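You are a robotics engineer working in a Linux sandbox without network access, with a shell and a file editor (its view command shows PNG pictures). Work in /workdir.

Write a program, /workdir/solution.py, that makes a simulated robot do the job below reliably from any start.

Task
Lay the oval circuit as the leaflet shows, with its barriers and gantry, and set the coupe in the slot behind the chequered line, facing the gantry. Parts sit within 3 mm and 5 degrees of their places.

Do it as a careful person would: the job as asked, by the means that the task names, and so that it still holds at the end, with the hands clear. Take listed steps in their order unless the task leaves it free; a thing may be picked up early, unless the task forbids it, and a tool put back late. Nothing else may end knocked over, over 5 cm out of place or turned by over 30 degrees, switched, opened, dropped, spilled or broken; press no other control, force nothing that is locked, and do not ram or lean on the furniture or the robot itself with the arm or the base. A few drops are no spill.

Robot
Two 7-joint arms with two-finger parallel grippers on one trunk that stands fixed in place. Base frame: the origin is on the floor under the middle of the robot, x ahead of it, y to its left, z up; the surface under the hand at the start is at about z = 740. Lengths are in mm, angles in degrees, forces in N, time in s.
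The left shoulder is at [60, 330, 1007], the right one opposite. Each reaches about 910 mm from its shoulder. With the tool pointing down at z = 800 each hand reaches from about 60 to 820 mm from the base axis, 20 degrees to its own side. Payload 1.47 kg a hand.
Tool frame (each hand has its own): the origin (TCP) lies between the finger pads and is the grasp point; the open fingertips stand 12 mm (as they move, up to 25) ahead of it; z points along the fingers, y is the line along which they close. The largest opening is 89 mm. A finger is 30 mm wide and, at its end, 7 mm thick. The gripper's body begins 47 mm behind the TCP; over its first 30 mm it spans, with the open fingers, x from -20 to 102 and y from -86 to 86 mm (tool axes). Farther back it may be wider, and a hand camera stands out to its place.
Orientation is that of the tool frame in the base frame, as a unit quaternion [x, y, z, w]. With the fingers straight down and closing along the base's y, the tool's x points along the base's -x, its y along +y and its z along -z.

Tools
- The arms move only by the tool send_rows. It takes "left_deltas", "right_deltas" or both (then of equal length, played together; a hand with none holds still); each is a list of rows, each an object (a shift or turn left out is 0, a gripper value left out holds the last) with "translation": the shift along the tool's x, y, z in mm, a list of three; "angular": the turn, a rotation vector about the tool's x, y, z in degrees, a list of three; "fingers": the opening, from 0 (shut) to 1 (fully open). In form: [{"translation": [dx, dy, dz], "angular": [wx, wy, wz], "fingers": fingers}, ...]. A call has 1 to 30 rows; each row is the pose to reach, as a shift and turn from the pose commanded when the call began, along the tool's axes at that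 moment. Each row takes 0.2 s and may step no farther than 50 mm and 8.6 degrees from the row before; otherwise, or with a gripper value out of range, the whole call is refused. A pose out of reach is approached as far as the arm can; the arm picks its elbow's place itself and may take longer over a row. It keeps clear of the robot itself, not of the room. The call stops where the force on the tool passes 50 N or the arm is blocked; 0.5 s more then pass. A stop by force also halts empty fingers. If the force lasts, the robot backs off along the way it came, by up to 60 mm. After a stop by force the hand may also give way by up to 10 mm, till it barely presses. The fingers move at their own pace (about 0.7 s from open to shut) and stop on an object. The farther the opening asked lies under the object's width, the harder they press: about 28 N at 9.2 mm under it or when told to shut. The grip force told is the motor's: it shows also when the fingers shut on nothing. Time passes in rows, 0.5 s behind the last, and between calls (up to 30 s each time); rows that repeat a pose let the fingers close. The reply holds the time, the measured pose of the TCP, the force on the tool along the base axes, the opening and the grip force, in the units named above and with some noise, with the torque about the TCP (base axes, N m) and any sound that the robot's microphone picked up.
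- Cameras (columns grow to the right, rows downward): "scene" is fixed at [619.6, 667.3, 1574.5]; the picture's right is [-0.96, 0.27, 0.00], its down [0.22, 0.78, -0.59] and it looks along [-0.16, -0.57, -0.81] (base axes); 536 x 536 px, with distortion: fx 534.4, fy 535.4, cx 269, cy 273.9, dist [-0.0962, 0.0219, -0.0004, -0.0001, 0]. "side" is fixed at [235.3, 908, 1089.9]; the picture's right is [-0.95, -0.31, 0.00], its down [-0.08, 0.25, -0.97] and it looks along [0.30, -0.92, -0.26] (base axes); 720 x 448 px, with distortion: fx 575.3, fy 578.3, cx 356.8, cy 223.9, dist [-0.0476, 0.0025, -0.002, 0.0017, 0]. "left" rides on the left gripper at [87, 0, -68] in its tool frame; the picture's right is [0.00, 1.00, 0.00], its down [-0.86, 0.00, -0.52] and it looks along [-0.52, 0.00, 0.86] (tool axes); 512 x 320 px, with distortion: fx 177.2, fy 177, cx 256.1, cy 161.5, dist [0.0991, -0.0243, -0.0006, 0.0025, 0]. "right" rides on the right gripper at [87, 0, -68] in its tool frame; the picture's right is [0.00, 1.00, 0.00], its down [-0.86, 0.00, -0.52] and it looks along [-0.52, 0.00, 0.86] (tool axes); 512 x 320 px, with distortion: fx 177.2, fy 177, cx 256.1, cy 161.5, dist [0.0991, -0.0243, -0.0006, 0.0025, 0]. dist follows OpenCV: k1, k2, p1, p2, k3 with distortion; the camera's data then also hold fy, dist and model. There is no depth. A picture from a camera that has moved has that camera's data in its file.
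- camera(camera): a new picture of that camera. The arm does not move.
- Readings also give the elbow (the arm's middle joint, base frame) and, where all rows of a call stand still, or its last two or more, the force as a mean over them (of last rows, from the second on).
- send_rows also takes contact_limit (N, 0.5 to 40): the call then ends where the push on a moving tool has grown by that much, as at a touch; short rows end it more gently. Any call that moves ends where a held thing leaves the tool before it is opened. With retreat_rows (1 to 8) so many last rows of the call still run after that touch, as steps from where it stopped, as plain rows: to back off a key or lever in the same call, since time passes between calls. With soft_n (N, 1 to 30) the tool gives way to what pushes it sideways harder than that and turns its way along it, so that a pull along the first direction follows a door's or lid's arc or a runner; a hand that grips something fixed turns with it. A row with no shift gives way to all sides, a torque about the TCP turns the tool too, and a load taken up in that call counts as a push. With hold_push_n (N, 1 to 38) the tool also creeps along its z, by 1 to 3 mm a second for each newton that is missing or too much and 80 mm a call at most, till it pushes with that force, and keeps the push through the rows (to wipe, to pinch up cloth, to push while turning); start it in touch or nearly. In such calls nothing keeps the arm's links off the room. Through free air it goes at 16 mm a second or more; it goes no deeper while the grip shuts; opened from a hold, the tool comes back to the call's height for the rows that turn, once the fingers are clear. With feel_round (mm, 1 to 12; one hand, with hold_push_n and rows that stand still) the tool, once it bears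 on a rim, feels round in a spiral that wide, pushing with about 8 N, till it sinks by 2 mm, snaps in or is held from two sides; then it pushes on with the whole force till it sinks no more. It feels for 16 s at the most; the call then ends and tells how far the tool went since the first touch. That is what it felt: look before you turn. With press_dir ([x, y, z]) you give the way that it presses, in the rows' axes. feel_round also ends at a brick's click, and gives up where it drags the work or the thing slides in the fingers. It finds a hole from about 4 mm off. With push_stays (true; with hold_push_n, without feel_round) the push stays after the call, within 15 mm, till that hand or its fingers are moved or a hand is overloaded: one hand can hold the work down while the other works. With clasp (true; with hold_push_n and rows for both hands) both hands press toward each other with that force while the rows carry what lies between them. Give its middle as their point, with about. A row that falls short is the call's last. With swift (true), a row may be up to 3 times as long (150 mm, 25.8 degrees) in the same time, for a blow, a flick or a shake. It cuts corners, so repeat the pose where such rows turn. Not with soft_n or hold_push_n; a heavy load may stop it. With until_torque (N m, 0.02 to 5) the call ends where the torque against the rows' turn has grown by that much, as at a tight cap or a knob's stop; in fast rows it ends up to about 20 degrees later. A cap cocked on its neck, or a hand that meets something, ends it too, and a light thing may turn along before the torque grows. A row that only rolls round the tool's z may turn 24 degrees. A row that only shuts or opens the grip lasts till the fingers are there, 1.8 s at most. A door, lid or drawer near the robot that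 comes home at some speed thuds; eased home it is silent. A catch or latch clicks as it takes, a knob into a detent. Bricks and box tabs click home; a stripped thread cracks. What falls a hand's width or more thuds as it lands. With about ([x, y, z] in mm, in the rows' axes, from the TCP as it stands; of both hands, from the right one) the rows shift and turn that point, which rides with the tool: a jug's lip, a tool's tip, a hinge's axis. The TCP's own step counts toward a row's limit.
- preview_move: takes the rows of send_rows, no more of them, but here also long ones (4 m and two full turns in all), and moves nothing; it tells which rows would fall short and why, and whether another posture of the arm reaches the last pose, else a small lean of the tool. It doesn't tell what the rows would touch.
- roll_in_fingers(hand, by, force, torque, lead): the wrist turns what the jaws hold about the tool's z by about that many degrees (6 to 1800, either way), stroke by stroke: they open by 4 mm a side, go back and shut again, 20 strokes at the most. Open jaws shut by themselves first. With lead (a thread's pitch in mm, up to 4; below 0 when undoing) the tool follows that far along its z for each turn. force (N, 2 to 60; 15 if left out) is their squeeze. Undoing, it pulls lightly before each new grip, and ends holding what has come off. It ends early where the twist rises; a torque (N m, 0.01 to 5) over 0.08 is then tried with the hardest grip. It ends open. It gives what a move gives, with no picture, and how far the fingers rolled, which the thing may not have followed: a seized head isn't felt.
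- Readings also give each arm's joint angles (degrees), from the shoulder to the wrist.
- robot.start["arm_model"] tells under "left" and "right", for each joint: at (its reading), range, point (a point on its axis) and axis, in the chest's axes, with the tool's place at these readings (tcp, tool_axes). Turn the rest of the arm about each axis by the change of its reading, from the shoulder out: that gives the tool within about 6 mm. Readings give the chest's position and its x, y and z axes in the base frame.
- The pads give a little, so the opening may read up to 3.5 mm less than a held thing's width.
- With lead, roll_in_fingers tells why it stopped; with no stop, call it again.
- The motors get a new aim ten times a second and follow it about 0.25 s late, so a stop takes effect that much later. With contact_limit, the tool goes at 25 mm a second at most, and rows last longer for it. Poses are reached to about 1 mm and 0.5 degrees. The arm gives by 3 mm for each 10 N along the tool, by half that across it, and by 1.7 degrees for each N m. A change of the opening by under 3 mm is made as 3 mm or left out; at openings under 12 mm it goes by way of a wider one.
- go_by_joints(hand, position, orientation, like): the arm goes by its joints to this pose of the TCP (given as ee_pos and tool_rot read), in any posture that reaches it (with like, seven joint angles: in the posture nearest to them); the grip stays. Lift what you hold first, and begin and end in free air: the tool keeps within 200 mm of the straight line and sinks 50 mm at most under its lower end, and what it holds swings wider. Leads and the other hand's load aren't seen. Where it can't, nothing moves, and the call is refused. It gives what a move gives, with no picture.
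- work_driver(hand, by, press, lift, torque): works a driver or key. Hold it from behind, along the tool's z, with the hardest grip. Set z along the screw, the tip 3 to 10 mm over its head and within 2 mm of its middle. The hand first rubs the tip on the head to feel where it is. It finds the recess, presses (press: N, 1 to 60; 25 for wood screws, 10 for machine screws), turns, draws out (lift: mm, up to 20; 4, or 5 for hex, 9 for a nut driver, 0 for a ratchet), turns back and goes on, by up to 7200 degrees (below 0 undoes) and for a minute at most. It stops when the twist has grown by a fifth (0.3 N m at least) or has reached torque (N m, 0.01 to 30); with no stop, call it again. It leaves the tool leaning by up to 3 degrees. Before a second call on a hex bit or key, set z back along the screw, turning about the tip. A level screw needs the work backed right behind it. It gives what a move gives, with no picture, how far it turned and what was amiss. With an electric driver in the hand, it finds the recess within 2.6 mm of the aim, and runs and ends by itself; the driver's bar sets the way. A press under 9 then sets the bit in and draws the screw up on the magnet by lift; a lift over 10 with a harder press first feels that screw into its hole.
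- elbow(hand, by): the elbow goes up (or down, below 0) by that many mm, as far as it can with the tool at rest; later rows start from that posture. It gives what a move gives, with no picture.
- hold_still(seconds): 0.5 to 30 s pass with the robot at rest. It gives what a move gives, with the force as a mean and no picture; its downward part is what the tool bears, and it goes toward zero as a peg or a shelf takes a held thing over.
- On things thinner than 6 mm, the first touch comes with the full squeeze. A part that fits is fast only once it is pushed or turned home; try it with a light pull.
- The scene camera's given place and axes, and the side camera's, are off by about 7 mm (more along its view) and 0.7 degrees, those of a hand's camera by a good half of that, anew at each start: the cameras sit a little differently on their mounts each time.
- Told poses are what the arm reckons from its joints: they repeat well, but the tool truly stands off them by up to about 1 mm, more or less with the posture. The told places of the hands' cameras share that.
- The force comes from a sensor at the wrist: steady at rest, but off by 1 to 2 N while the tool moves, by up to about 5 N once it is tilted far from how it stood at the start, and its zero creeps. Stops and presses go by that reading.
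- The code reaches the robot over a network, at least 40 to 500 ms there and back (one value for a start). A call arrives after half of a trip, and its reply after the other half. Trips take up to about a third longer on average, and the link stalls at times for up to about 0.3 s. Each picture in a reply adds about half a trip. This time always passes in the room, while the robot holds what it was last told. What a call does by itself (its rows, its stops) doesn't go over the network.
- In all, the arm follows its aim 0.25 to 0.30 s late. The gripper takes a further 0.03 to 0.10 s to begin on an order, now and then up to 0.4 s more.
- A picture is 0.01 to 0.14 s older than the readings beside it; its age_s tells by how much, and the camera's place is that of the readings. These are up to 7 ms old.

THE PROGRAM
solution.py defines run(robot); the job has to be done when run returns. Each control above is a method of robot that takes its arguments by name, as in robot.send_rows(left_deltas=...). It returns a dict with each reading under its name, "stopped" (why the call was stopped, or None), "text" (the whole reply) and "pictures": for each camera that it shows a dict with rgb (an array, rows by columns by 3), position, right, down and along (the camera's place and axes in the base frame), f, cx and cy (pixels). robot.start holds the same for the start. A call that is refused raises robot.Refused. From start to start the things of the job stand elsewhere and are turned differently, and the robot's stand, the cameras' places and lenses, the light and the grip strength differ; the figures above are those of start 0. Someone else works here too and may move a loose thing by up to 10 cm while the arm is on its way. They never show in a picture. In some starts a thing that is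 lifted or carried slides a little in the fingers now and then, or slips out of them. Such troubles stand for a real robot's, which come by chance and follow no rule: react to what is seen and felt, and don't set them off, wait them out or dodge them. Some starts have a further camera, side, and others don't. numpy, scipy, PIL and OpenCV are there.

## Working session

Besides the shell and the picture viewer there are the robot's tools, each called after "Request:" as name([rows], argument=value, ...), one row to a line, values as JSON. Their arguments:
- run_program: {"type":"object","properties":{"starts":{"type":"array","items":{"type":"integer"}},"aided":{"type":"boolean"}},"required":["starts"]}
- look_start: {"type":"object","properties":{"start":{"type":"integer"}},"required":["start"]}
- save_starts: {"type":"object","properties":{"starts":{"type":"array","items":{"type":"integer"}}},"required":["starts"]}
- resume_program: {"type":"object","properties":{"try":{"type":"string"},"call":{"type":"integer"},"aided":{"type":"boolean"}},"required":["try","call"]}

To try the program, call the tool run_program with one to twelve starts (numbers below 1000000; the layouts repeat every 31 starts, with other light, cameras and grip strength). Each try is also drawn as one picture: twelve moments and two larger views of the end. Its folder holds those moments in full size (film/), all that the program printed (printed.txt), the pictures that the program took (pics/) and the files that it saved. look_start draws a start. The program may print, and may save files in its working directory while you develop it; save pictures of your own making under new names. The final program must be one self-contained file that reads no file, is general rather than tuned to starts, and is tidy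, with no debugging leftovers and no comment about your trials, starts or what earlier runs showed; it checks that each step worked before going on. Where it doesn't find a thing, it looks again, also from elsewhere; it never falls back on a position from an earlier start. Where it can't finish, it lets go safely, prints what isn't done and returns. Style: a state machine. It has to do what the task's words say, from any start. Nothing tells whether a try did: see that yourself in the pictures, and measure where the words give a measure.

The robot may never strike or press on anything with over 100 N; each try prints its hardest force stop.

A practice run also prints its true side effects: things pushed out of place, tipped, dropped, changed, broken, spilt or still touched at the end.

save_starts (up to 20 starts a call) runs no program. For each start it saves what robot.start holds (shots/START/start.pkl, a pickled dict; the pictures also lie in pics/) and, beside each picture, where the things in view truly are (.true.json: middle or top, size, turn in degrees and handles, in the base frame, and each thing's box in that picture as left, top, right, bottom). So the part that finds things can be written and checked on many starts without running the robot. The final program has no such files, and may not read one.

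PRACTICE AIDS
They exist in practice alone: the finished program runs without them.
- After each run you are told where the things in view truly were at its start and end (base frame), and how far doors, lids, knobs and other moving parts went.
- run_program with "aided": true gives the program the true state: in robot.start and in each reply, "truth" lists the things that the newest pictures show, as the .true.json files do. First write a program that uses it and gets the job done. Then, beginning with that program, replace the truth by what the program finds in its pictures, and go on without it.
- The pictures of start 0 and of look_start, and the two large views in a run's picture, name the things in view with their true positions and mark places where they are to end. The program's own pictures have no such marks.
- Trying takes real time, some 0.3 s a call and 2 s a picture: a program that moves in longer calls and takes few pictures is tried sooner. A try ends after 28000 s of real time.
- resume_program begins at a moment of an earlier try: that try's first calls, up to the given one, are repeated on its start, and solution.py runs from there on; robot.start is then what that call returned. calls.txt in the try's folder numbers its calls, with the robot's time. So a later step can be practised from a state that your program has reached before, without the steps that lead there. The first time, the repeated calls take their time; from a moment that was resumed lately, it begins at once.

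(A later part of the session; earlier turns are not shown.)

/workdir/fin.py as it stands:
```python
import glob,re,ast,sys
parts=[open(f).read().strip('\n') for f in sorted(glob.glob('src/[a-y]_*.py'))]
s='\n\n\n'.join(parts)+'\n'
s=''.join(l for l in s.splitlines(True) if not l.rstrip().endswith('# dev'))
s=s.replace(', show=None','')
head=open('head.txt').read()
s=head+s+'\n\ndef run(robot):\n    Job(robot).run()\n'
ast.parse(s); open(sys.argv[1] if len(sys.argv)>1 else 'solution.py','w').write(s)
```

```bash
cd /workdir; awk 'length>120 && !/# dev/ {print FILENAME": "FNR}' src/*.py; python fin.py; grep -n "note(\|DEBUG\|trace(\|# dev\|show\b" solution.py; wc solution.py; python -m pyflakes solution.py 2>&1 | head; cp solution.py final_v2.py; cat src/f_arm.py
```

```text
347:        """This view with the pixels that show the given parts marked as unusable."""
362:    """Rows, columns, covered shares, points (in the part's axes) and normals of the pixels that show a part."""
396:    """How strongly the differences between a part's paints show in the colours found for them; 1 is in full."""
535:    """The views' mean, on a level raster, of the least that their maps show at these heights; 0 where none sees it."""
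646:    return np.sqrt(np.trace(lever @ np.linalg.solve(certainty, lever.T)))
778:    """The views that show a part largest and most fully, without the other parts save those that it lies on."""
843:    """Up to so many parts of one kind that the views show, apart from the known ones; hints are poses to try too."""
961:        self.note(robot.start)
971:    def note(self, reply):
1007:        self.note(self.robot.send_rows(**{self.name + "_deltas": rows}, **options))
1066:            self.note(self.robot.go_by_joints(hand=self.name, position=target[:3, 3].tolist(), like=joints.tolist(),
1620:        """Adds the parts of a kind that the views show in an area, at the hinted poses or in their open places."""
1650:        """Measures a part anew; tells whether the views show it, and else has it looked for."""
1706:        """Corrects a laid piece's pose, if the views show enough of it."""
  2079  12706 102557 solution.py
python3.13: No module named pyflakes

# ---------------------------------------------------------------- the arms

FULL_OPENING = 89.0
DOWN = frame(pitch=180)


def fingertip(opening):
    """How far the fingertips stand ahead of the TCP: the fingers swing forward as they shut."""
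    return 12 + np.sqrt(55 ** 2 - (opening / 2 - 9) ** 2) - np.sqrt(55 ** 2 - (FULL_OPENING / 2 - 9) ** 2)


def hide_fingers(view, mount, opening, margin):
    """Marks the hand's own fingers in its camera's view as unusable."""
    inner, tip = opening / 2, fingertip(opening)
    pad = [(x, y, z) for x in (-15, 15) for y in (inner, inner + 7) for z in (tip, tip - 42)]
    bracket = [(x, y, z) for x in (-9, 9) for y in (inner + 5, inner + 13.5) for z in (tip - 6, tip - 42)]
    outline = (inner + 2, tip - 40), (inner + 17, tip - 38), (inner + 42, tip - 62), (inner + 42, -75), (0, -75)
    link = [(x, y, z) for x in (-18, 18) for y, z in outline]
    body = [(x, y, -47) for x in (-20, 40) for y in (0, 60)]
    mask = np.zeros(view.usable.shape, np.uint8)
    for points, side in itertools.product((pad, bracket, link, body), (1, -1)):
        pixels = project(view.lens, apply(inverse(mount), np.array(points) * [1, side, 1]))
        fill(mask, cv2.convexHull(np.float32(pixels))[:, 0], 1)
    view.usable &= cv2.dilate(mask, np.ones((2 * margin + 1,) * 2, np.uint8)) == 0


class Linkage:
    """One arm's kinematics, in the base frame."""

    def __init__(self, start, name):
        model = start["arm_model"][name]
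        chest = rigid(np.array(start["chest axes"]).T, start["chest position"])
        self.zero, self.limits = np.array(model["at"]), np.array(model["range"])
        self.points = apply(chest, model["point"])
        axes = np.array(model["axis"]) @ chest[:3, :3].T
        self.axes = axes / np.linalg.norm(axes, axis=1)[:, None]
        self.tool = chest @ rigid(Rotation.from_matrix(np.array(model["tool_axes"]).T).as_matrix(), model["tcp"])

    def forward(self, joints):
        """The tool's pose, and a point on and the direction of each joint's axis."""
        turns = Rotation.from_rotvec(self.axes * (joints - self.zero)[:, None], degrees=True).as_matrix()
        rotation, shift, points, axes = np.eye(3), np.zeros(3), [], []
        for turn, point, axis in zip(turns, self.points, self.axes):
            points.append(rotation @ point + shift)
            axes.append(rotation @ axis)
            rotation = rotation @ turn
            shift = points[-1] - rotation @ point
        return rigid(rotation, shift) @ self.tool, np.array(points), np.array(axes)

    def solve(self, pose, joints, moving=slice(None), steps=12):
        """Joint angles near the given ones that reach a pose, or None."""
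        joints = np.array(joints, float)
        for _ in range(steps):
            tool, points, axes = self.forward(joints)
            turn = Rotation.from_matrix(pose[:3, :3] @ tool[:3, :3].T).as_rotvec()
            error = np.r_[(pose[:3, 3] - tool[:3, 3]) / 300, turn]
            if abs(error).max() < 2e-3:
                return joints
            jacobian = np.vstack([np.cross(axes, tool[:3, 3] - points).T / 300, axes.T])[:, moving]
            step = jacobian.T @ np.linalg.solve(jacobian @ jacobian.T + 1e-3 * np.eye(6), error)
            joints[moving] += np.degrees(step) * min(1, 0.5 / abs(step).max())
        return None

    def upright(self, pose):
        """The posture for a pose with the elbow straight up, or None."""
        out = pose[:2, 3] - self.points[0, :2]
        joints = np.array([np.degrees(np.arctan2(out[1], out[0])) * self.axes[0, 2], 25, 0, 105, 0, 50, 0])
        tool, _, axes = self.forward(joints)
        joints[6] = wrap(yaw_of(pose) - yaw_of(tool)) * np.sign(axes[6, 2])
        joints = self.solve(pose, joints, [0, 1, 3, 4, 5, 6], 25)
        if joints is not None:
            joints[6] = wrap(joints[6])
        return joints

    def slack(self, joints):
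        """The degrees left before the nearest joint limit."""
        return min((joints - self.limits[:, 0]).min(), (self.limits[:, 1] - joints).min())


class Slipped(Exception):
    """The part in an arm's fingers has left them."""


def rows_between(start, end, pace):
    step = step_between(start, end)
    count = int(max(np.linalg.norm(step[:3]) / pace, np.linalg.norm(step[3:]) / 7)) + 1
    return [start @ nudge(step * (i + 1) / count) for i in range(count)]


class Arm:
    """Moves one arm and takes its camera's pictures. Its poses are in the mat's frame."""

    def __init__(self, robot, name):
        self.robot, self.name = robot, name
        self.side = 1 if name == "left" else -1
        self.linkage = Linkage(robot.start, name)
        self.note(robot.start)
        self.aim = self.told
        self.told_mount = inverse(self.told) @ View(robot.start["pictures"][name]).told
        self.mount = self.told_mount
        self.mat = NOMINAL_MAT
        self.drift = np.zeros(6)
        self.calibrated = False
        self.empty_opening = None
        self.rows = []

    def note(self, reply):
        name = self.name
        self.told = rigid(Rotation.from_quat(reply[name + "_tool_rot"]).as_matrix(), reply[name + "_ee_pos"])
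        self.joints = np.array(reply[name + "_joint angles"])
        self.opening, self.stopped = reply[name + "_opening"], reply.get("stopped")
        self.force = np.array(reply[name + "_force"])  # dev

    def on_mat(self, pose):
        pose = inverse(self.mat) @ pose
        return rigid(nudge(self.drift)[:3, :3] @ pose[:3, :3], pose[:3, 3] + self.drift[:3])

    def in_base(self, pose):
        return self.mat @ rigid(nudge(-self.drift)[:3, :3] @ pose[:3, :3], pose[:3, 3] - self.drift[:3])

    @property
    def pose(self):
        return self.on_mat(self.told)

    @property
    def loaded(self):
        return self.empty_opening is not None

    def keep_aim(self, aim):
        """Keeps track of the commanded pose, from which rows count; the arm stands near it unless it was halted."""
        miss = step_between(aim, self.told)
        usual = np.repeat([0.7, 0.3], 3)
        halted = self.stopped or (abs(miss) > 3 * usual).any()
        self.aim = self.told if halted else aim @ nudge(miss - np.clip(miss, -usual, usual))

    def send(self, poses, opening=None, **options):
        """Plays one row for each pose."""
        aims, rows = [self.in_base(pose) for pose in poses], []
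        for aim in aims:
            step = step_between(self.aim, aim)
            rows.append({"translation": step[:3].tolist(), "angular": step[3:].tolist()})
            if opening is not None:
                rows[-1]["fingers"] = float(np.clip(opening / FULL_OPENING, 0, 1))
        self.note(self.robot.send_rows(**{self.name + "_deltas": rows}, **options))
        self.keep_aim(aims[-1])
        if self.loaded and self.opening < self.empty_opening + 1.5:
            self.empty_opening = None
            raise Slipped

    def move(self, *poses, pace=30.0, **options):
        """Goes straight from pose to pose; tells whether it got to the last."""
        legs = zip((self.on_mat(self.aim),) + poses, poses)
        return self.follow([row for start, end in legs for row in rows_between(start, end, pace)], **options)

    def follow(self, path, **options):
        """Goes through poses that lie one row apart; tells whether it got to the last."""
        self.rows = [self.pose] + path
        for first in range(0, len(path), 26):
            part = path[first:first + 26]
            self.send(part, **options)
            distance, angle = gap_between(self.pose, part[-1])
            if self.stopped or distance > 5 or angle > 2:
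                return False
        return True

    def lower(self, by, **options):
        return self.move(raised(self.on_mat(self.aim), -by), **options)

    def settle(self, pose, point=(0, 0, 0), **options):
        """Goes to a pose, then steps sideways till a point of the tool is as near its place as the arm allows."""
        self.move(pose, **options)
        for _ in range(2):
            miss = (apply(pose, point) - apply(self.pose, point))[:2]
            if self.stopped or np.linalg.norm(miss) < 0.6:
                break
            self.move(frame(*miss * 0.75) @ self.on_mat(self.aim), **options)

    def grip(self, width):
        """Shuts the fingers hard on a part; tells whether they stopped at about its width."""
        asked = max(width - 12, 0)
        self.send([self.on_mat(self.aim)], asked)
        if max(width - 5, 2) < self.opening < width + 3:
            self.empty_opening = asked
        return self.loaded

    def open(self, opening):
        self.empty_opening = None
        self.send([self.on_mat(self.aim)], opening)

    def last_stretch(self):
        """Poses, a little apart, that the hand went through just before it came to rest."""
        here = self.pose
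        now = int(np.argmin([sum(gap_between(here, row)) for row in self.rows]))
        return [here] + rows_between(here, self.rows[max(now - 2, 0)], 8)

    def travel(self, pose):
        """Goes by the joints to a pose in free air, elbow up; tells whether it got there."""
        target = self.in_base(pose)
        joints = self.linkage.upright(target)
        if joints is None:
            return False
        try:
            self.note(self.robot.go_by_joints(hand=self.name, position=target[:3, 3].tolist(), like=joints.tolist(),
                                              orientation=Rotation.from_matrix(target[:3, :3]).as_quat().tolist()))
        except self.robot.Refused:
            return False
        self.keep_aim(target)
        return not self.stopped and gap_between(self.pose, pose)[0] < 8

    def picture(self):
        view = View(self.robot.camera(camera=self.name)["pictures"][self.name])
        hide_fingers(view, self.mount, self.opening, 2 if self.calibrated else 12)
        balance(view)
        view.arm, view.pose = self, inverse(self.mat) @ self.told @ self.mount
        return view

    def calibration_picture(self, arms, views):
        """Takes a picture; if the grid shows in it, calibrates with it and the earlier views and returns it."""
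        view = self.picture()
        shift = np.eye(4) if views else find_mat([view], np.eye(4), 45, [0])
        if shift is None:
            return None
        view.pose = inverse(shift) @ view.pose
        view.doubt = locate_camera(view, (8.0, 1.5), (14, 8, 4, 2, 1.5, 1.5))
        if view.doubt == np.inf:
            return None
        calibrate(arms, views + [view])
        return view

    def look(self):
        """Takes a picture, and learns from the mat's grid in it where the hand truly is."""
        view = self.picture()
        locate_camera(view, (1.0, 0.25), (4, 2, 1.5))
        reckoned, seen = inverse(self.mat) @ self.told, view.pose @ inverse(self.mount)
        turn = Rotation.from_matrix(seen[:3, :3] @ reckoned[:3, :3].T).as_rotvec(degrees=True)
        self.drift = np.r_[seen[:3, 3] - reckoned[:3, 3], turn]
        return view


def calibrate(arms, views):
    """Finds where the mat lies and how the hands' cameras truly sit, from views located on its grid."""
    views = [view for view in views if view.doubt < 1.5]
    guess, noise = arms[0].mat, np.repeat([0.7, 0.2], 3)

    def unpack(values):
        fixes = {arm: nudge(values[3 + 6 * i:9 + 6 * i]) for i, arm in enumerate(arms)}
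        return guess @ frame(values[0], values[1], yaw=values[2]), fixes

    def errors(values):
        mat, fixes = unpack(values)
        misses = [step_between(mat @ view.pose, view.told @ fixes[view.arm]) / noise for view in views]
        return np.concatenate(misses + [values[:3] / 50, values[3:] / np.tile(np.repeat([4, 0.5], 3), len(arms))])

    mat, fixes = unpack(least_squares(errors, np.zeros(3 + 6 * len(arms)), loss="soft_l1", f_scale=2).x)
    for arm in arms:
        arm.mat, arm.mount, arm.drift = mat, arm.told_mount @ fixes[arm], np.zeros(6)
        arm.calibrated = sum(view.arm is arm for view in views) >= 3
```

```bash
cd /workdir; cat src/g_planning.py
```

```text
# ---------------------------------------------------------------- planning a carry

Grip = namedtuple("Grip", "tool entry width effort stance", defaults=[UPRIGHT])
Place = namedtuple("Place", "name model pose")
Plan = namedtuple("Plan", "arm part grip opening target place")

TRANSIT_HEIGHT = 135.0
SHORTEST_REACH, LONGEST_REACH = 235.0, 712.0
WRIST_TO_TCP = 247.0
CURVE_SPAN = 57.8


def grips_at(site, width, leans, effort=0.0, bite=0.0):
    """The tool poses on a part for either way round and each lean.

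    The fingertips go past the site by the bite; with no bite, their lower corner stays level with it.
    """
    grips = []
    for turn, lean in itertools.product((0, 180), sorted({sign * lean for lean in leans for sign in (1, -1)})):
        tip = frame(pitch=lean) if bite else frame(-0.25 * lean, 0, 15 * np.sin(np.radians(abs(lean))), pitch=lean)
        tool = site @ frame(yaw=turn) @ tip @ DOWN @ frame(z=bite - fingertip(width))
        grips.append(Grip(tool, tool, width, effort + (min(abs(lean), 36) / 12) ** 2))
    return grips


def slanted(grips, site, rolls):
    """Grips that meet a light, thin wall at a slant, for more reach; it tips over to the pads as they shut."""
    return [grip._replace(entry=site @ frame(roll=roll) @ inverse(site) @ grip.tool,
                          effort=grip.effort + 3 + (roll / 12) ** 2)
            for grip, roll in itertools.product(grips, rolls)]


GRIPS = {
    CURVE: [grip for angle in (0, 12, -12) for grip in
            grips_at(along_arc(CURVE_RADIUS, angle, 2) @ frame(0, 1), CURVE_SPAN, (0, 10, 20), abs(angle) / 6)],
    SHORT: [grip for x in (0, 12, -12) for grip in grips_at(frame(x, 0, 2), 55.8, (0, 10, 20), abs(x) / 6)],
    BARRIER: ([grip for angle in (0, 6, -6) for grip in
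               grips_at(along_arc(BARRIER_RADIUS, angle, 3) @ frame(0, 0.5), 3.4, (0, 10, 20, 30), abs(angle) / 3)]
              + grips_at(frame(0, 0.5, 11), 3.4, [0], 8)
              + slanted(grips_at(frame(0, 0.5, 6), 3.4, (0, 12)), frame(0, 0.5, 8), (-22, -13, 13, 22))),
    GANTRY: (grips_at(frame(z=48.3), 56.5, (0, 10, 20, 35), 0, 14)
             + grips_at(frame(z=48.3, yaw=90), 12.8, (0, 10, 20), 4, 8)),
    # Fingers that point slightly toward the coupe's tail would come down on its rear wheels.
    COUPE: ([grip for lean, z in ((0, 6.7), (8, 6.0), (16, 5.4)) for grip in grips_at(frame(-2, 0, z), 32.6, [lean])
             if not -0.2 < grip.tool[0, 2] < -0.1]
            + grips_at(frame(z=2, yaw=90), 70, (0, 12), 8)),
}


def lying_grips(rest, point, yaw, width, leans, stance=None):
    """Grips on a point of a toppled part, which is then let go in the given stance, or else as it lay."""
    site = rigid(rest.pose[:3, :3].T, point) @ frame(yaw=yaw)
    return [grip._replace(stance=rest.pose if stance is None else stance) for grip in grips_at(site, width, leans)]


# These grips turn a toppled part upright, or far enough for it to fall on its feet.
RIGHTING = {
    HOLLOW_UP: [grip for side in (1, -1) for lean, z in ((35, 6), (45, 9), (55, 11))
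                for grip in lying_grips(HOLLOW_UP, (side * BARRIER_HOLE[0], 11, z), 90, 9.5, [lean], frame(z=17))],
    ARCHED: lying_grips(ARCHED, (0, 3, 8), 0, 16, [0], BARRIER.resting(roll=-40)),
    FACE_DOWN: lying_grips(FACE_DOWN, (4, 0, 48), 0, 56.5, (35, 45, 55), UPRIGHT),
    ON_ONE_LEG: lying_grips(ON_ONE_LEG, (0, 8, 48), 90, 12.8, [45], UPRIGHT),
    ON_ROOF: lying_grips(ON_ROOF, (-8, 0, 15), 0, 32.6, [55], COUPE.resting(pitch=65)),
}
# These need less room, and only move it.
SHIFTING = {rest: [grip for site in sites for grip in lying_grips(rest, *site, (0, 15))] for rest, sites in {
    HOLLOW_UP: [((30, 2, 8), 0, 16), ((37.1, 11, 7), 90, 9.5), ((-30, 2, 8), 0, 16), ((-37.1, 11, 7), 90, 9.5)],
    ARCHED: [((0, 5, 8), 0, 16), ((22, 8, 8), 0, 16), ((-22, 8, 8), 0, 16)],
    FACE_DOWN: [((3, 0, 48), 0, 56.5), ((3, 0, 48.3), 90, 15.2), ((3, 23.5, 25), 0, 7), ((3, -23.5, 25), 0, 7)],
    ON_ONE_LEG: [((0, 8, 48), 90, 12.8)],
    ON_ROOF: [((-4, 0, 12), 0, 32.6), ((-10, 0, 8.5), 0, 32.6)],
}.items()}


def circuit_places(terminal):
    """Where the parts go, in the leaflet's order."""
    bends = [("far right", 1, 135), ("far left", -1, -135), ("near right", 1, 45), ("near left", -1, -45)]
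    bends = [(name, terminal @ frame(side * SHORT_LENGTH, -CURVE_RADIUS, yaw=yaw)) for name, side, yaw in bends]
    return ([Place(name + " curve", CURVE, centre @ frame(0, -CURVE_RADIUS)) for name, centre in bends]
            + [Place(name + " short straight", SHORT, terminal @ frame(side * SHORT_LENGTH / 2, -2 * CURVE_RADIUS))
               for name, side in (("right", 1), ("left", -1))]
            + [Place(name + " barrier", BARRIER, centre @ frame(0, -BARRIER_RADIUS, TRACK_HEIGHT))
               for name, centre in bends]
            + [Place("gantry", GANTRY, terminal @ frame(GANTRY_PEGS[0], 0, TRACK_HEIGHT)),
               Place("coupe", COUPE, terminal @ frame(COUPE_PLACE, 0, TRACK_HEIGHT))])


def alike(model, pose):
    """The poses in which a part looks the same as in this one."""
    return [pose, pose @ frame(yaw=180)] if model in (SHORT, GANTRY) else [pose]


def way_in(plan):
    """The pose above which a carry ends: the coupe comes to its place from the infield, not over the gantry."""
    return plan.target @ frame(-10, -CURVE_RADIUS) if plan.place and plan.part.model is COUPE else plan.target


def hand_boxes(width, opening):
    """Low and high corners of boxes round the hand's +y half while its fingers go between these openings."""
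    outer, tip = opening / 2, fingertip(width)
    return np.array([[(-15, width / 2, tip - 42), (15, outer + 7, tip)],
                     [(-8, width / 2, tip - 42), (8, outer + 14, tip - 8)],
                     [(-15, 0, -47), (15, outer + 19, tip - 41)],
                     [(-8, 0, -60), (8, outer + 33, tip - 48)],
                     [(-8, 0, -80), (8, outer + 51, tip - 59)],
                     [(-22, 0, -100), (35, 54, -47)],
                     [(35, 0, -110), (95, 15, -64)],
                     [(95, 0, -110), (110, 15, -76)],
                     [(-45, 0, -200), (45, 60, -100)]])


@functools.cache
def hand_points(width, opening):
    grids = [np.stack(np.meshgrid(*np.linspace(low, high, 4).T), -1).reshape(-1, 3)
             for low, high in hand_boxes(width, opening)]
    return np.vstack(grids + [grid * [1, -1, 1] for grid in grids])


def load_points(model, hold, width):
    """Points of the hand and of what it holds, in the tool's axes."""
    return np.vstack([apply(hold, model.cloud[::9]), apply(hold, model.corners), hand_points(width, width)])


def reach_cost(arm, tool):
    """How awkward a tool pose is for an arm that has to stretch or fold up for it; infinite where it must not go."""
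    tool, tilt = arm.in_base(tool), tilt_of(tool @ DOWN)
    stretch = np.linalg.norm(apply(tool, [0, 0, -WRIST_TO_TCP]) - arm.linkage.points[0])
    spare = stretch - SHORTEST_REACH - 1.5 * tilt
    if spare < 0 or stretch > LONGEST_REACH or arm.side * tool[1, 3] < -130 or tilt > 62:
        return np.inf
    return (max(stretch - 560, 0) / 110) ** 2 + max(stretch - 690, 0) / 8 + (max(80 - spare, 0) / 50) ** 2


def transit_height(tool):
    return TRANSIT_HEIGHT + 1.5 * max(tilt_of(tool @ DOWN) - 20, 0)


def overhead(tool):
    """The pose at transit height from which the hand goes down to a tool pose."""
    tool = tool @ frame(z=-40)
    return raised(tool, max(transit_height(tool) - tool[2, 3], 10))


def distance_between(first, second):
    """The level distance between two clouds."""
    return cKDTree(first[:, :2]).query(second[::2, :2])[0].min()


class Surroundings:
    """What a hand and its load have to keep clear of: the other parts, the mat, the table and the leaflet."""

    CELL, CORNER = 4, np.array([-450, -750])

    def __init__(self, parts, leaflet):
        self.points, self.leaflet = np.vstack([part.cloud for part in parts]), leaflet
        self.relief = np.full((230, 375), TRACK_HEIGHT, np.float32)
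        np.maximum.at(self.relief, self.cells(self.points), self.points[:, 2])
        self.relief = cv2.dilate(self.relief, np.ones((7, 7)))

    def cells(self, points):
        cells = (points[:, :2] - self.CORNER) // self.CELL
        return tuple(np.clip(cells, 0, np.array(self.relief.shape) - 1).astype(int).T)

    def leaflet_room(self, points):
        """How far points stay from the space that the leaflet may take up."""
        x, y, z = points.T
        ahead = (LEAFLET_FOOT - x) * np.sin(LEAFLET_SLOPE) + (z + MAT_THICKNESS) * np.cos(LEAFLET_SLOPE)
        return np.max([ahead, self.leaflet[0] - y, y - self.leaflet[1]], 0).min()

    def hand_room(self, tool, width, opening):
        """The hand's distance from what is nearest; 0 where it would touch the mat or the table."""
        corners = apply(tool, hand_points(width, opening))
        floor = np.where((abs(corners[:, :2]) < MAT_HALF).all(1), 0, -MAT_THICKNESS)
        room = min(self.leaflet_room(corners) + 5, 10.0 * (corners[:, 2] > floor - 0.5).all())
        near = np.hypot(*(self.points[:, :2] - tool[:2, 3]).T) < 125 + 2 * tilt_of(tool @ DOWN)
        points = apply(inverse(tool), self.points[near])
        points[:, 1] = abs(points[:, 1])
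        for low, high in hand_boxes(width, opening):
            room = np.linalg.norm(points - np.clip(points, low, high), axis=1).min(initial=room)
        return room

    def best_opening(self, tool, width, gaps):
        """The cost of and the opening for putting the hand in a place; the cost is infinite where it does not fit."""
        choices = []
        for gap in gaps:
            room = self.hand_room(tool, width, width + 2 * gap)
            choices.append((np.inf if room < 0.8 else max(0, 5 - room) + (max(gaps) - gap) / 4, width + 2 * gap))
        return min(choices)

    def carry_path(self, start, end, turn, bow, load):
        """Tool poses that lift a load and take it low over the parts to above the end, bowed toward the robot."""
        rest = Rotation.from_matrix(start[:3, :3].T @ frame(yaw=-turn)[:3, :3] @ end[:3, :3]).as_rotvec(degrees=True)
        way = end[:3, 3] - start[:3, 3]
        count = int(max((np.linalg.norm(way) + 2 * bow) / 26, (abs(turn) + np.linalg.norm(rest)) / 5.5)) + 3
        poses = []
        for share in np.linspace(0, 1, 3 * count + 1):
            eased = share - 0.07 * np.sin(2 * np.pi * share)
            rotation = (frame(yaw=turn * eased) @ start @ nudge(np.r_[0, 0, 0, rest * eased]))[:3, :3]
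            poses.append(rigid(rotation, start[:3, 3] + way * eased - [bow * np.sin(np.pi * share) ** 2, 0, 0]))
        loads = [apply(pose, load) for pose in poses]
        needs = np.array([pose[2, 3] + max((self.relief[self.cells(points)] - points[:, 2]).max(), 1) + 13
                          for pose, points in zip(poses, loads)])
        apart = abs(np.arange(len(poses))[::3, None] - np.arange(len(poses)))
        heights = (needs - 4 * np.maximum(apart - 3, 0)).max(1)
        lift = heights[0] - start[2, 3]
        return ([raised(start, by) for by in np.linspace(0, lift, int(lift / 10) + 2)[1:-1]]
                + [raised(pose, height - pose[2, 3]) for pose, height in zip(poses[::3], heights)])

    def passable(self, arm, joints, path, load):
        """Whether an arm can follow a path from these joint angles, clear of the leaflet and the wall on the right."""
        for pose in path:
            joints = arm.linkage.solve(arm.in_base(pose), joints)
            if joints is None or arm.linkage.slack(joints) < 6 or self.leaflet_room(apply(pose, load)) < -5:
                return False
            elbow = arm.linkage.forward(joints)[1][3]
            if apply(inverse(arm.mat), elbow)[1] < CLEAR_OF_WALL and elbow[1] < arm.linkage.points[0, 1] - 40:
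                return False
        return True

    def route(self, arm, joints, start, end, load):
        """The lowest carry path that the arm can follow, turning either way round; None if there is none."""
        change = end[:3, :3] @ start[:3, :3].T
        short = np.degrees(np.arctan2(change[1, 0] - change[0, 1], change[0, 0] + change[1, 1]))
        middle = (start[0, 3] + end[0, 3]) / 2
        least = np.clip(middle - 30, 0, np.linalg.norm(end[:2, 3] - start[:2, 3]) / 5)
        bows = [least] + [least + more for more in (45, 90) if middle - least - more > -90]
        for turn in (short, short - np.copysign(360, short)):
            paths = [self.carry_path(start, end, turn, bow, load) for bow in bows]
            paths.sort(key=lambda path: sum(pose[2, 3] - min(start[2, 3], end[2, 3]) for pose in path))
            for path in paths[:2]:
                if self.passable(arm, joints, path + [end], load):
                    return path
        return None


class Planner:
    """Chooses the next part to carry, the hand and grip for it, and free spots."""

    def __init__(self, arms, parts, leaflet, penalty):
        self.arms, self.parts, self.leaflet, self.penalty = arms, parts, leaflet, penalty

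    def around(self, part):
        return Surroundings([other for other in self.parts if other is not part], self.leaflet)

    def options(self, part, grips, targets, place, around):
        """The ways to take a part to one of the targets that leave room for the hand, each with its cost."""
        options = []
        for grip in grips:
            start, poses = part.pose @ grip.entry, [target @ grip.stance for target in targets]
            reaches = [(reach_cost(arm, start) + reach_cost(arm, pose @ grip.tool), arm, pose)
                       for arm in self.arms for pose in poses]
            reaches = [entry for entry in reaches if entry[0] < np.inf]
            cost, opening = around.best_opening(start, grip.width, (9, 4, 2.5)) if reaches else (np.inf, None)
            cost += grip.effort + (tilt_of(start @ DOWN) / 20) ** 2 + 8 * max(-start[2, 0] - 0.35, 0)
            for reach, arm, pose in reaches if cost < np.inf else []:
                plan, end = Plan(arm, part, grip, opening, pose, place), pose @ grip.tool
                crowding = around.best_opening(end, grip.width, (2.5,))[0] / 3
                way = abs(wrap(yaw_of(end) - yaw_of(start))) / 200 + np.linalg.norm(end[:2, 3] - start[:2, 3]) / 400
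                options.append((cost + reach + self.penalty(plan) + crowding + way, plan))
        return options

    @staticmethod
    def workable(plan, around):
        """Whether the arm's joints allow all of a plan."""
        arm, start = plan.arm, plan.part.pose @ plan.grip.entry
        joints = arm.linkage.upright(arm.in_base(overhead(start)))
        if joints is None or arm.linkage.slack(joints) < 7:
            return False
        joints = arm.linkage.solve(arm.in_base(start), joints)
        load = load_points(plan.part.model, inverse(plan.grip.tool), plan.grip.width)
        return joints is not None and around.route(arm, joints, start, way_in(plan) @ plan.grip.tool, load) is not None

    def cheapest(self, part, grips, targets, place, around, dearest=np.inf):
        """The cost of the cheapest workable plan that takes a part to one of the targets, and that plan."""
        for cost, plan in sorted(self.options(part, grips, targets, place, around), key=lambda option: option[0])[:16]:
            if cost < dearest and self.workable(plan, around):
                return cost, plan
        return np.inf, None

    def straight_to(self, part, place, around):
        grips = [] if part.toppled else GRIPS[part.model]
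        return self.cheapest(part, grips, alike(part.model, place.pose), place, around)

    @staticmethod
    def free_spots(model, stance, taken):
        """Level poses on the mat, well clear of the taken points, over which a part may be let go in a stance."""
        taken, outline, spots = cKDTree(np.vstack(taken)[:, :2]), apply(stance, model.cloud[::23]), []
        for x, y, yaw in itertools.product(range(-125, 126, 25), range(-375, 376, 25), range(0, 360, 45)):
            pose = frame(x, y, 0, yaw)
            points = apply(pose, outline)[:, :2]
            on_mat = (abs(points) < MAT_HALF - 8).all()
            by_stand = ((points[:, 0] > STAND_CORNER[0]) & (points[:, 1] < STAND_CORNER[1])).any()
            if on_mat and not by_stand and taken.query(points, distance_upper_bound=28)[0].min() > 27:
                spots.append(pose)
        return spots

    def to_free_spot(self, part, grips, around, reserved, aim, onward=None):
        """The cost of and a plan for setting a part down near a pose; onward gives the cost of going on from there."""
        def awkwardness(spot):
            reach = sorted(min(reach_cost(arm, spot @ frame(z=30) @ DOWN), 9) for arm in self.arms)
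            return reach[0] + (reach[1] if onward else 0) + gap_between(spot, aim)[0] / 200

        spots = sorted(self.free_spots(part.model, grips[0].stance, [around.points] + reserved), key=awkwardness)
        best = np.inf, None
        for spot in spots[:16] + spots[16::max(len(spots) // 40, 1) | 1]:
            cost, plan = self.cheapest(part, grips, [spot], None, around, best[0])
            if plan and onward:
                cost += onward(Part(part.model, plan.target))
            if cost < best[0]:
                best = cost, plan
            if best[0] < (7 if onward else 4):
                break
        return best

    def aside(self, part, reserved, place=None):
        """The cost of and a plan for setting a part down in a free spot, from which it can go on to a given place.

        A toppled part is stood up on the way, or else is first taken to where there is room for that.
        """
        def to_place(moved):
            return self.straight_to(moved, place, around)[0]

        def to_its_feet(moved):
            spots = [moved.pose @ inverse(part.rest.pose) @ frame(yaw=yaw) for yaw in range(0, 360, 90)]
            return self.cheapest(moved, RIGHTING[part.rest], spots, None, around)[0]

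        around = self.around(part)
        if not part.toppled:
            aim, onward = (place.pose, to_place) if place else (part.pose, None)
            return self.to_free_spot(part, GRIPS[part.model], around, reserved, aim, onward)
        cost, plan = self.to_free_spot(part, RIGHTING[part.rest], around, reserved, part.pose)
        if plan:
            return cost, plan
        return self.to_free_spot(part, SHIFTING[part.rest], around, reserved, part.pose, to_its_feet)

    def next_carry(self, place, reserved):
        """The next carry toward filling a place: straight there, to a free spot first, or to clear the way."""
        loose = [part for part in self.parts if part.place is None]
        suitable = [part for part in loose if part.model is place.model]
        site = apply(place.pose, place.model.cloud)
        in_the_way = [part for part in loose if supports(part, [other for other in self.parts if other.place])
                      or distance_between(site, part.cloud) < 7]
        if len(in_the_way) == 1 and in_the_way[0] in suitable:
            suitable, in_the_way = in_the_way, []
        if not in_the_way:
            choices = [(np.inf, None)]
            for part in suitable:
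                cost, plan = self.straight_to(part, place, self.around(part))
                choices.append((cost - 1.5 * (distance_between(np.vstack(reserved), part.cloud) < 20), plan))
            for part in suitable if min(cost for cost, _ in choices) > 12 else []:
                cost, plan = self.aside(part, [], place)
                choices.append((cost + 5, plan))
            plan = min(choices, key=lambda choice: choice[0])[1]
            if plan:
                return plan
            crowded = np.vstack([site] + [part.cloud for part in suitable])
            gaps = {part: distance_between(crowded, part.cloud) for part in loose if part not in suitable}
            in_the_way = sorted((part for part in gaps if gaps[part] < 45), key=gaps.get)
        for part in in_the_way:
            plan = self.aside(part, reserved + [other.cloud for other in suitable if other is not part])[1]
            if plan:
                return plan
        return None

    def way_aside(self, plan, hold, reserved):
        """A free spot for the part that is already in the hand; None if the arm can reach none."""
        arm, part, grip = plan[:3]
        around, load, here = self.around(part), load_points(part.model, hold, grip.width), arm.pose @ hold
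        poses = [spot @ grip.stance for spot in self.free_spots(part.model, grip.stance, [around.points] + reserved)]
        for pose in sorted(poses, key=lambda pose: np.dot(gap_between(here, pose), (1, 0.7)))[:200]:
            end = pose @ inverse(hold)
            if (reach_cost(arm, end) + around.best_opening(pose @ grip.tool, grip.width, (2.5,))[0] < np.inf
                    and around.route(arm, arm.joints, arm.pose, end, load)):
                return pose
        return None
```

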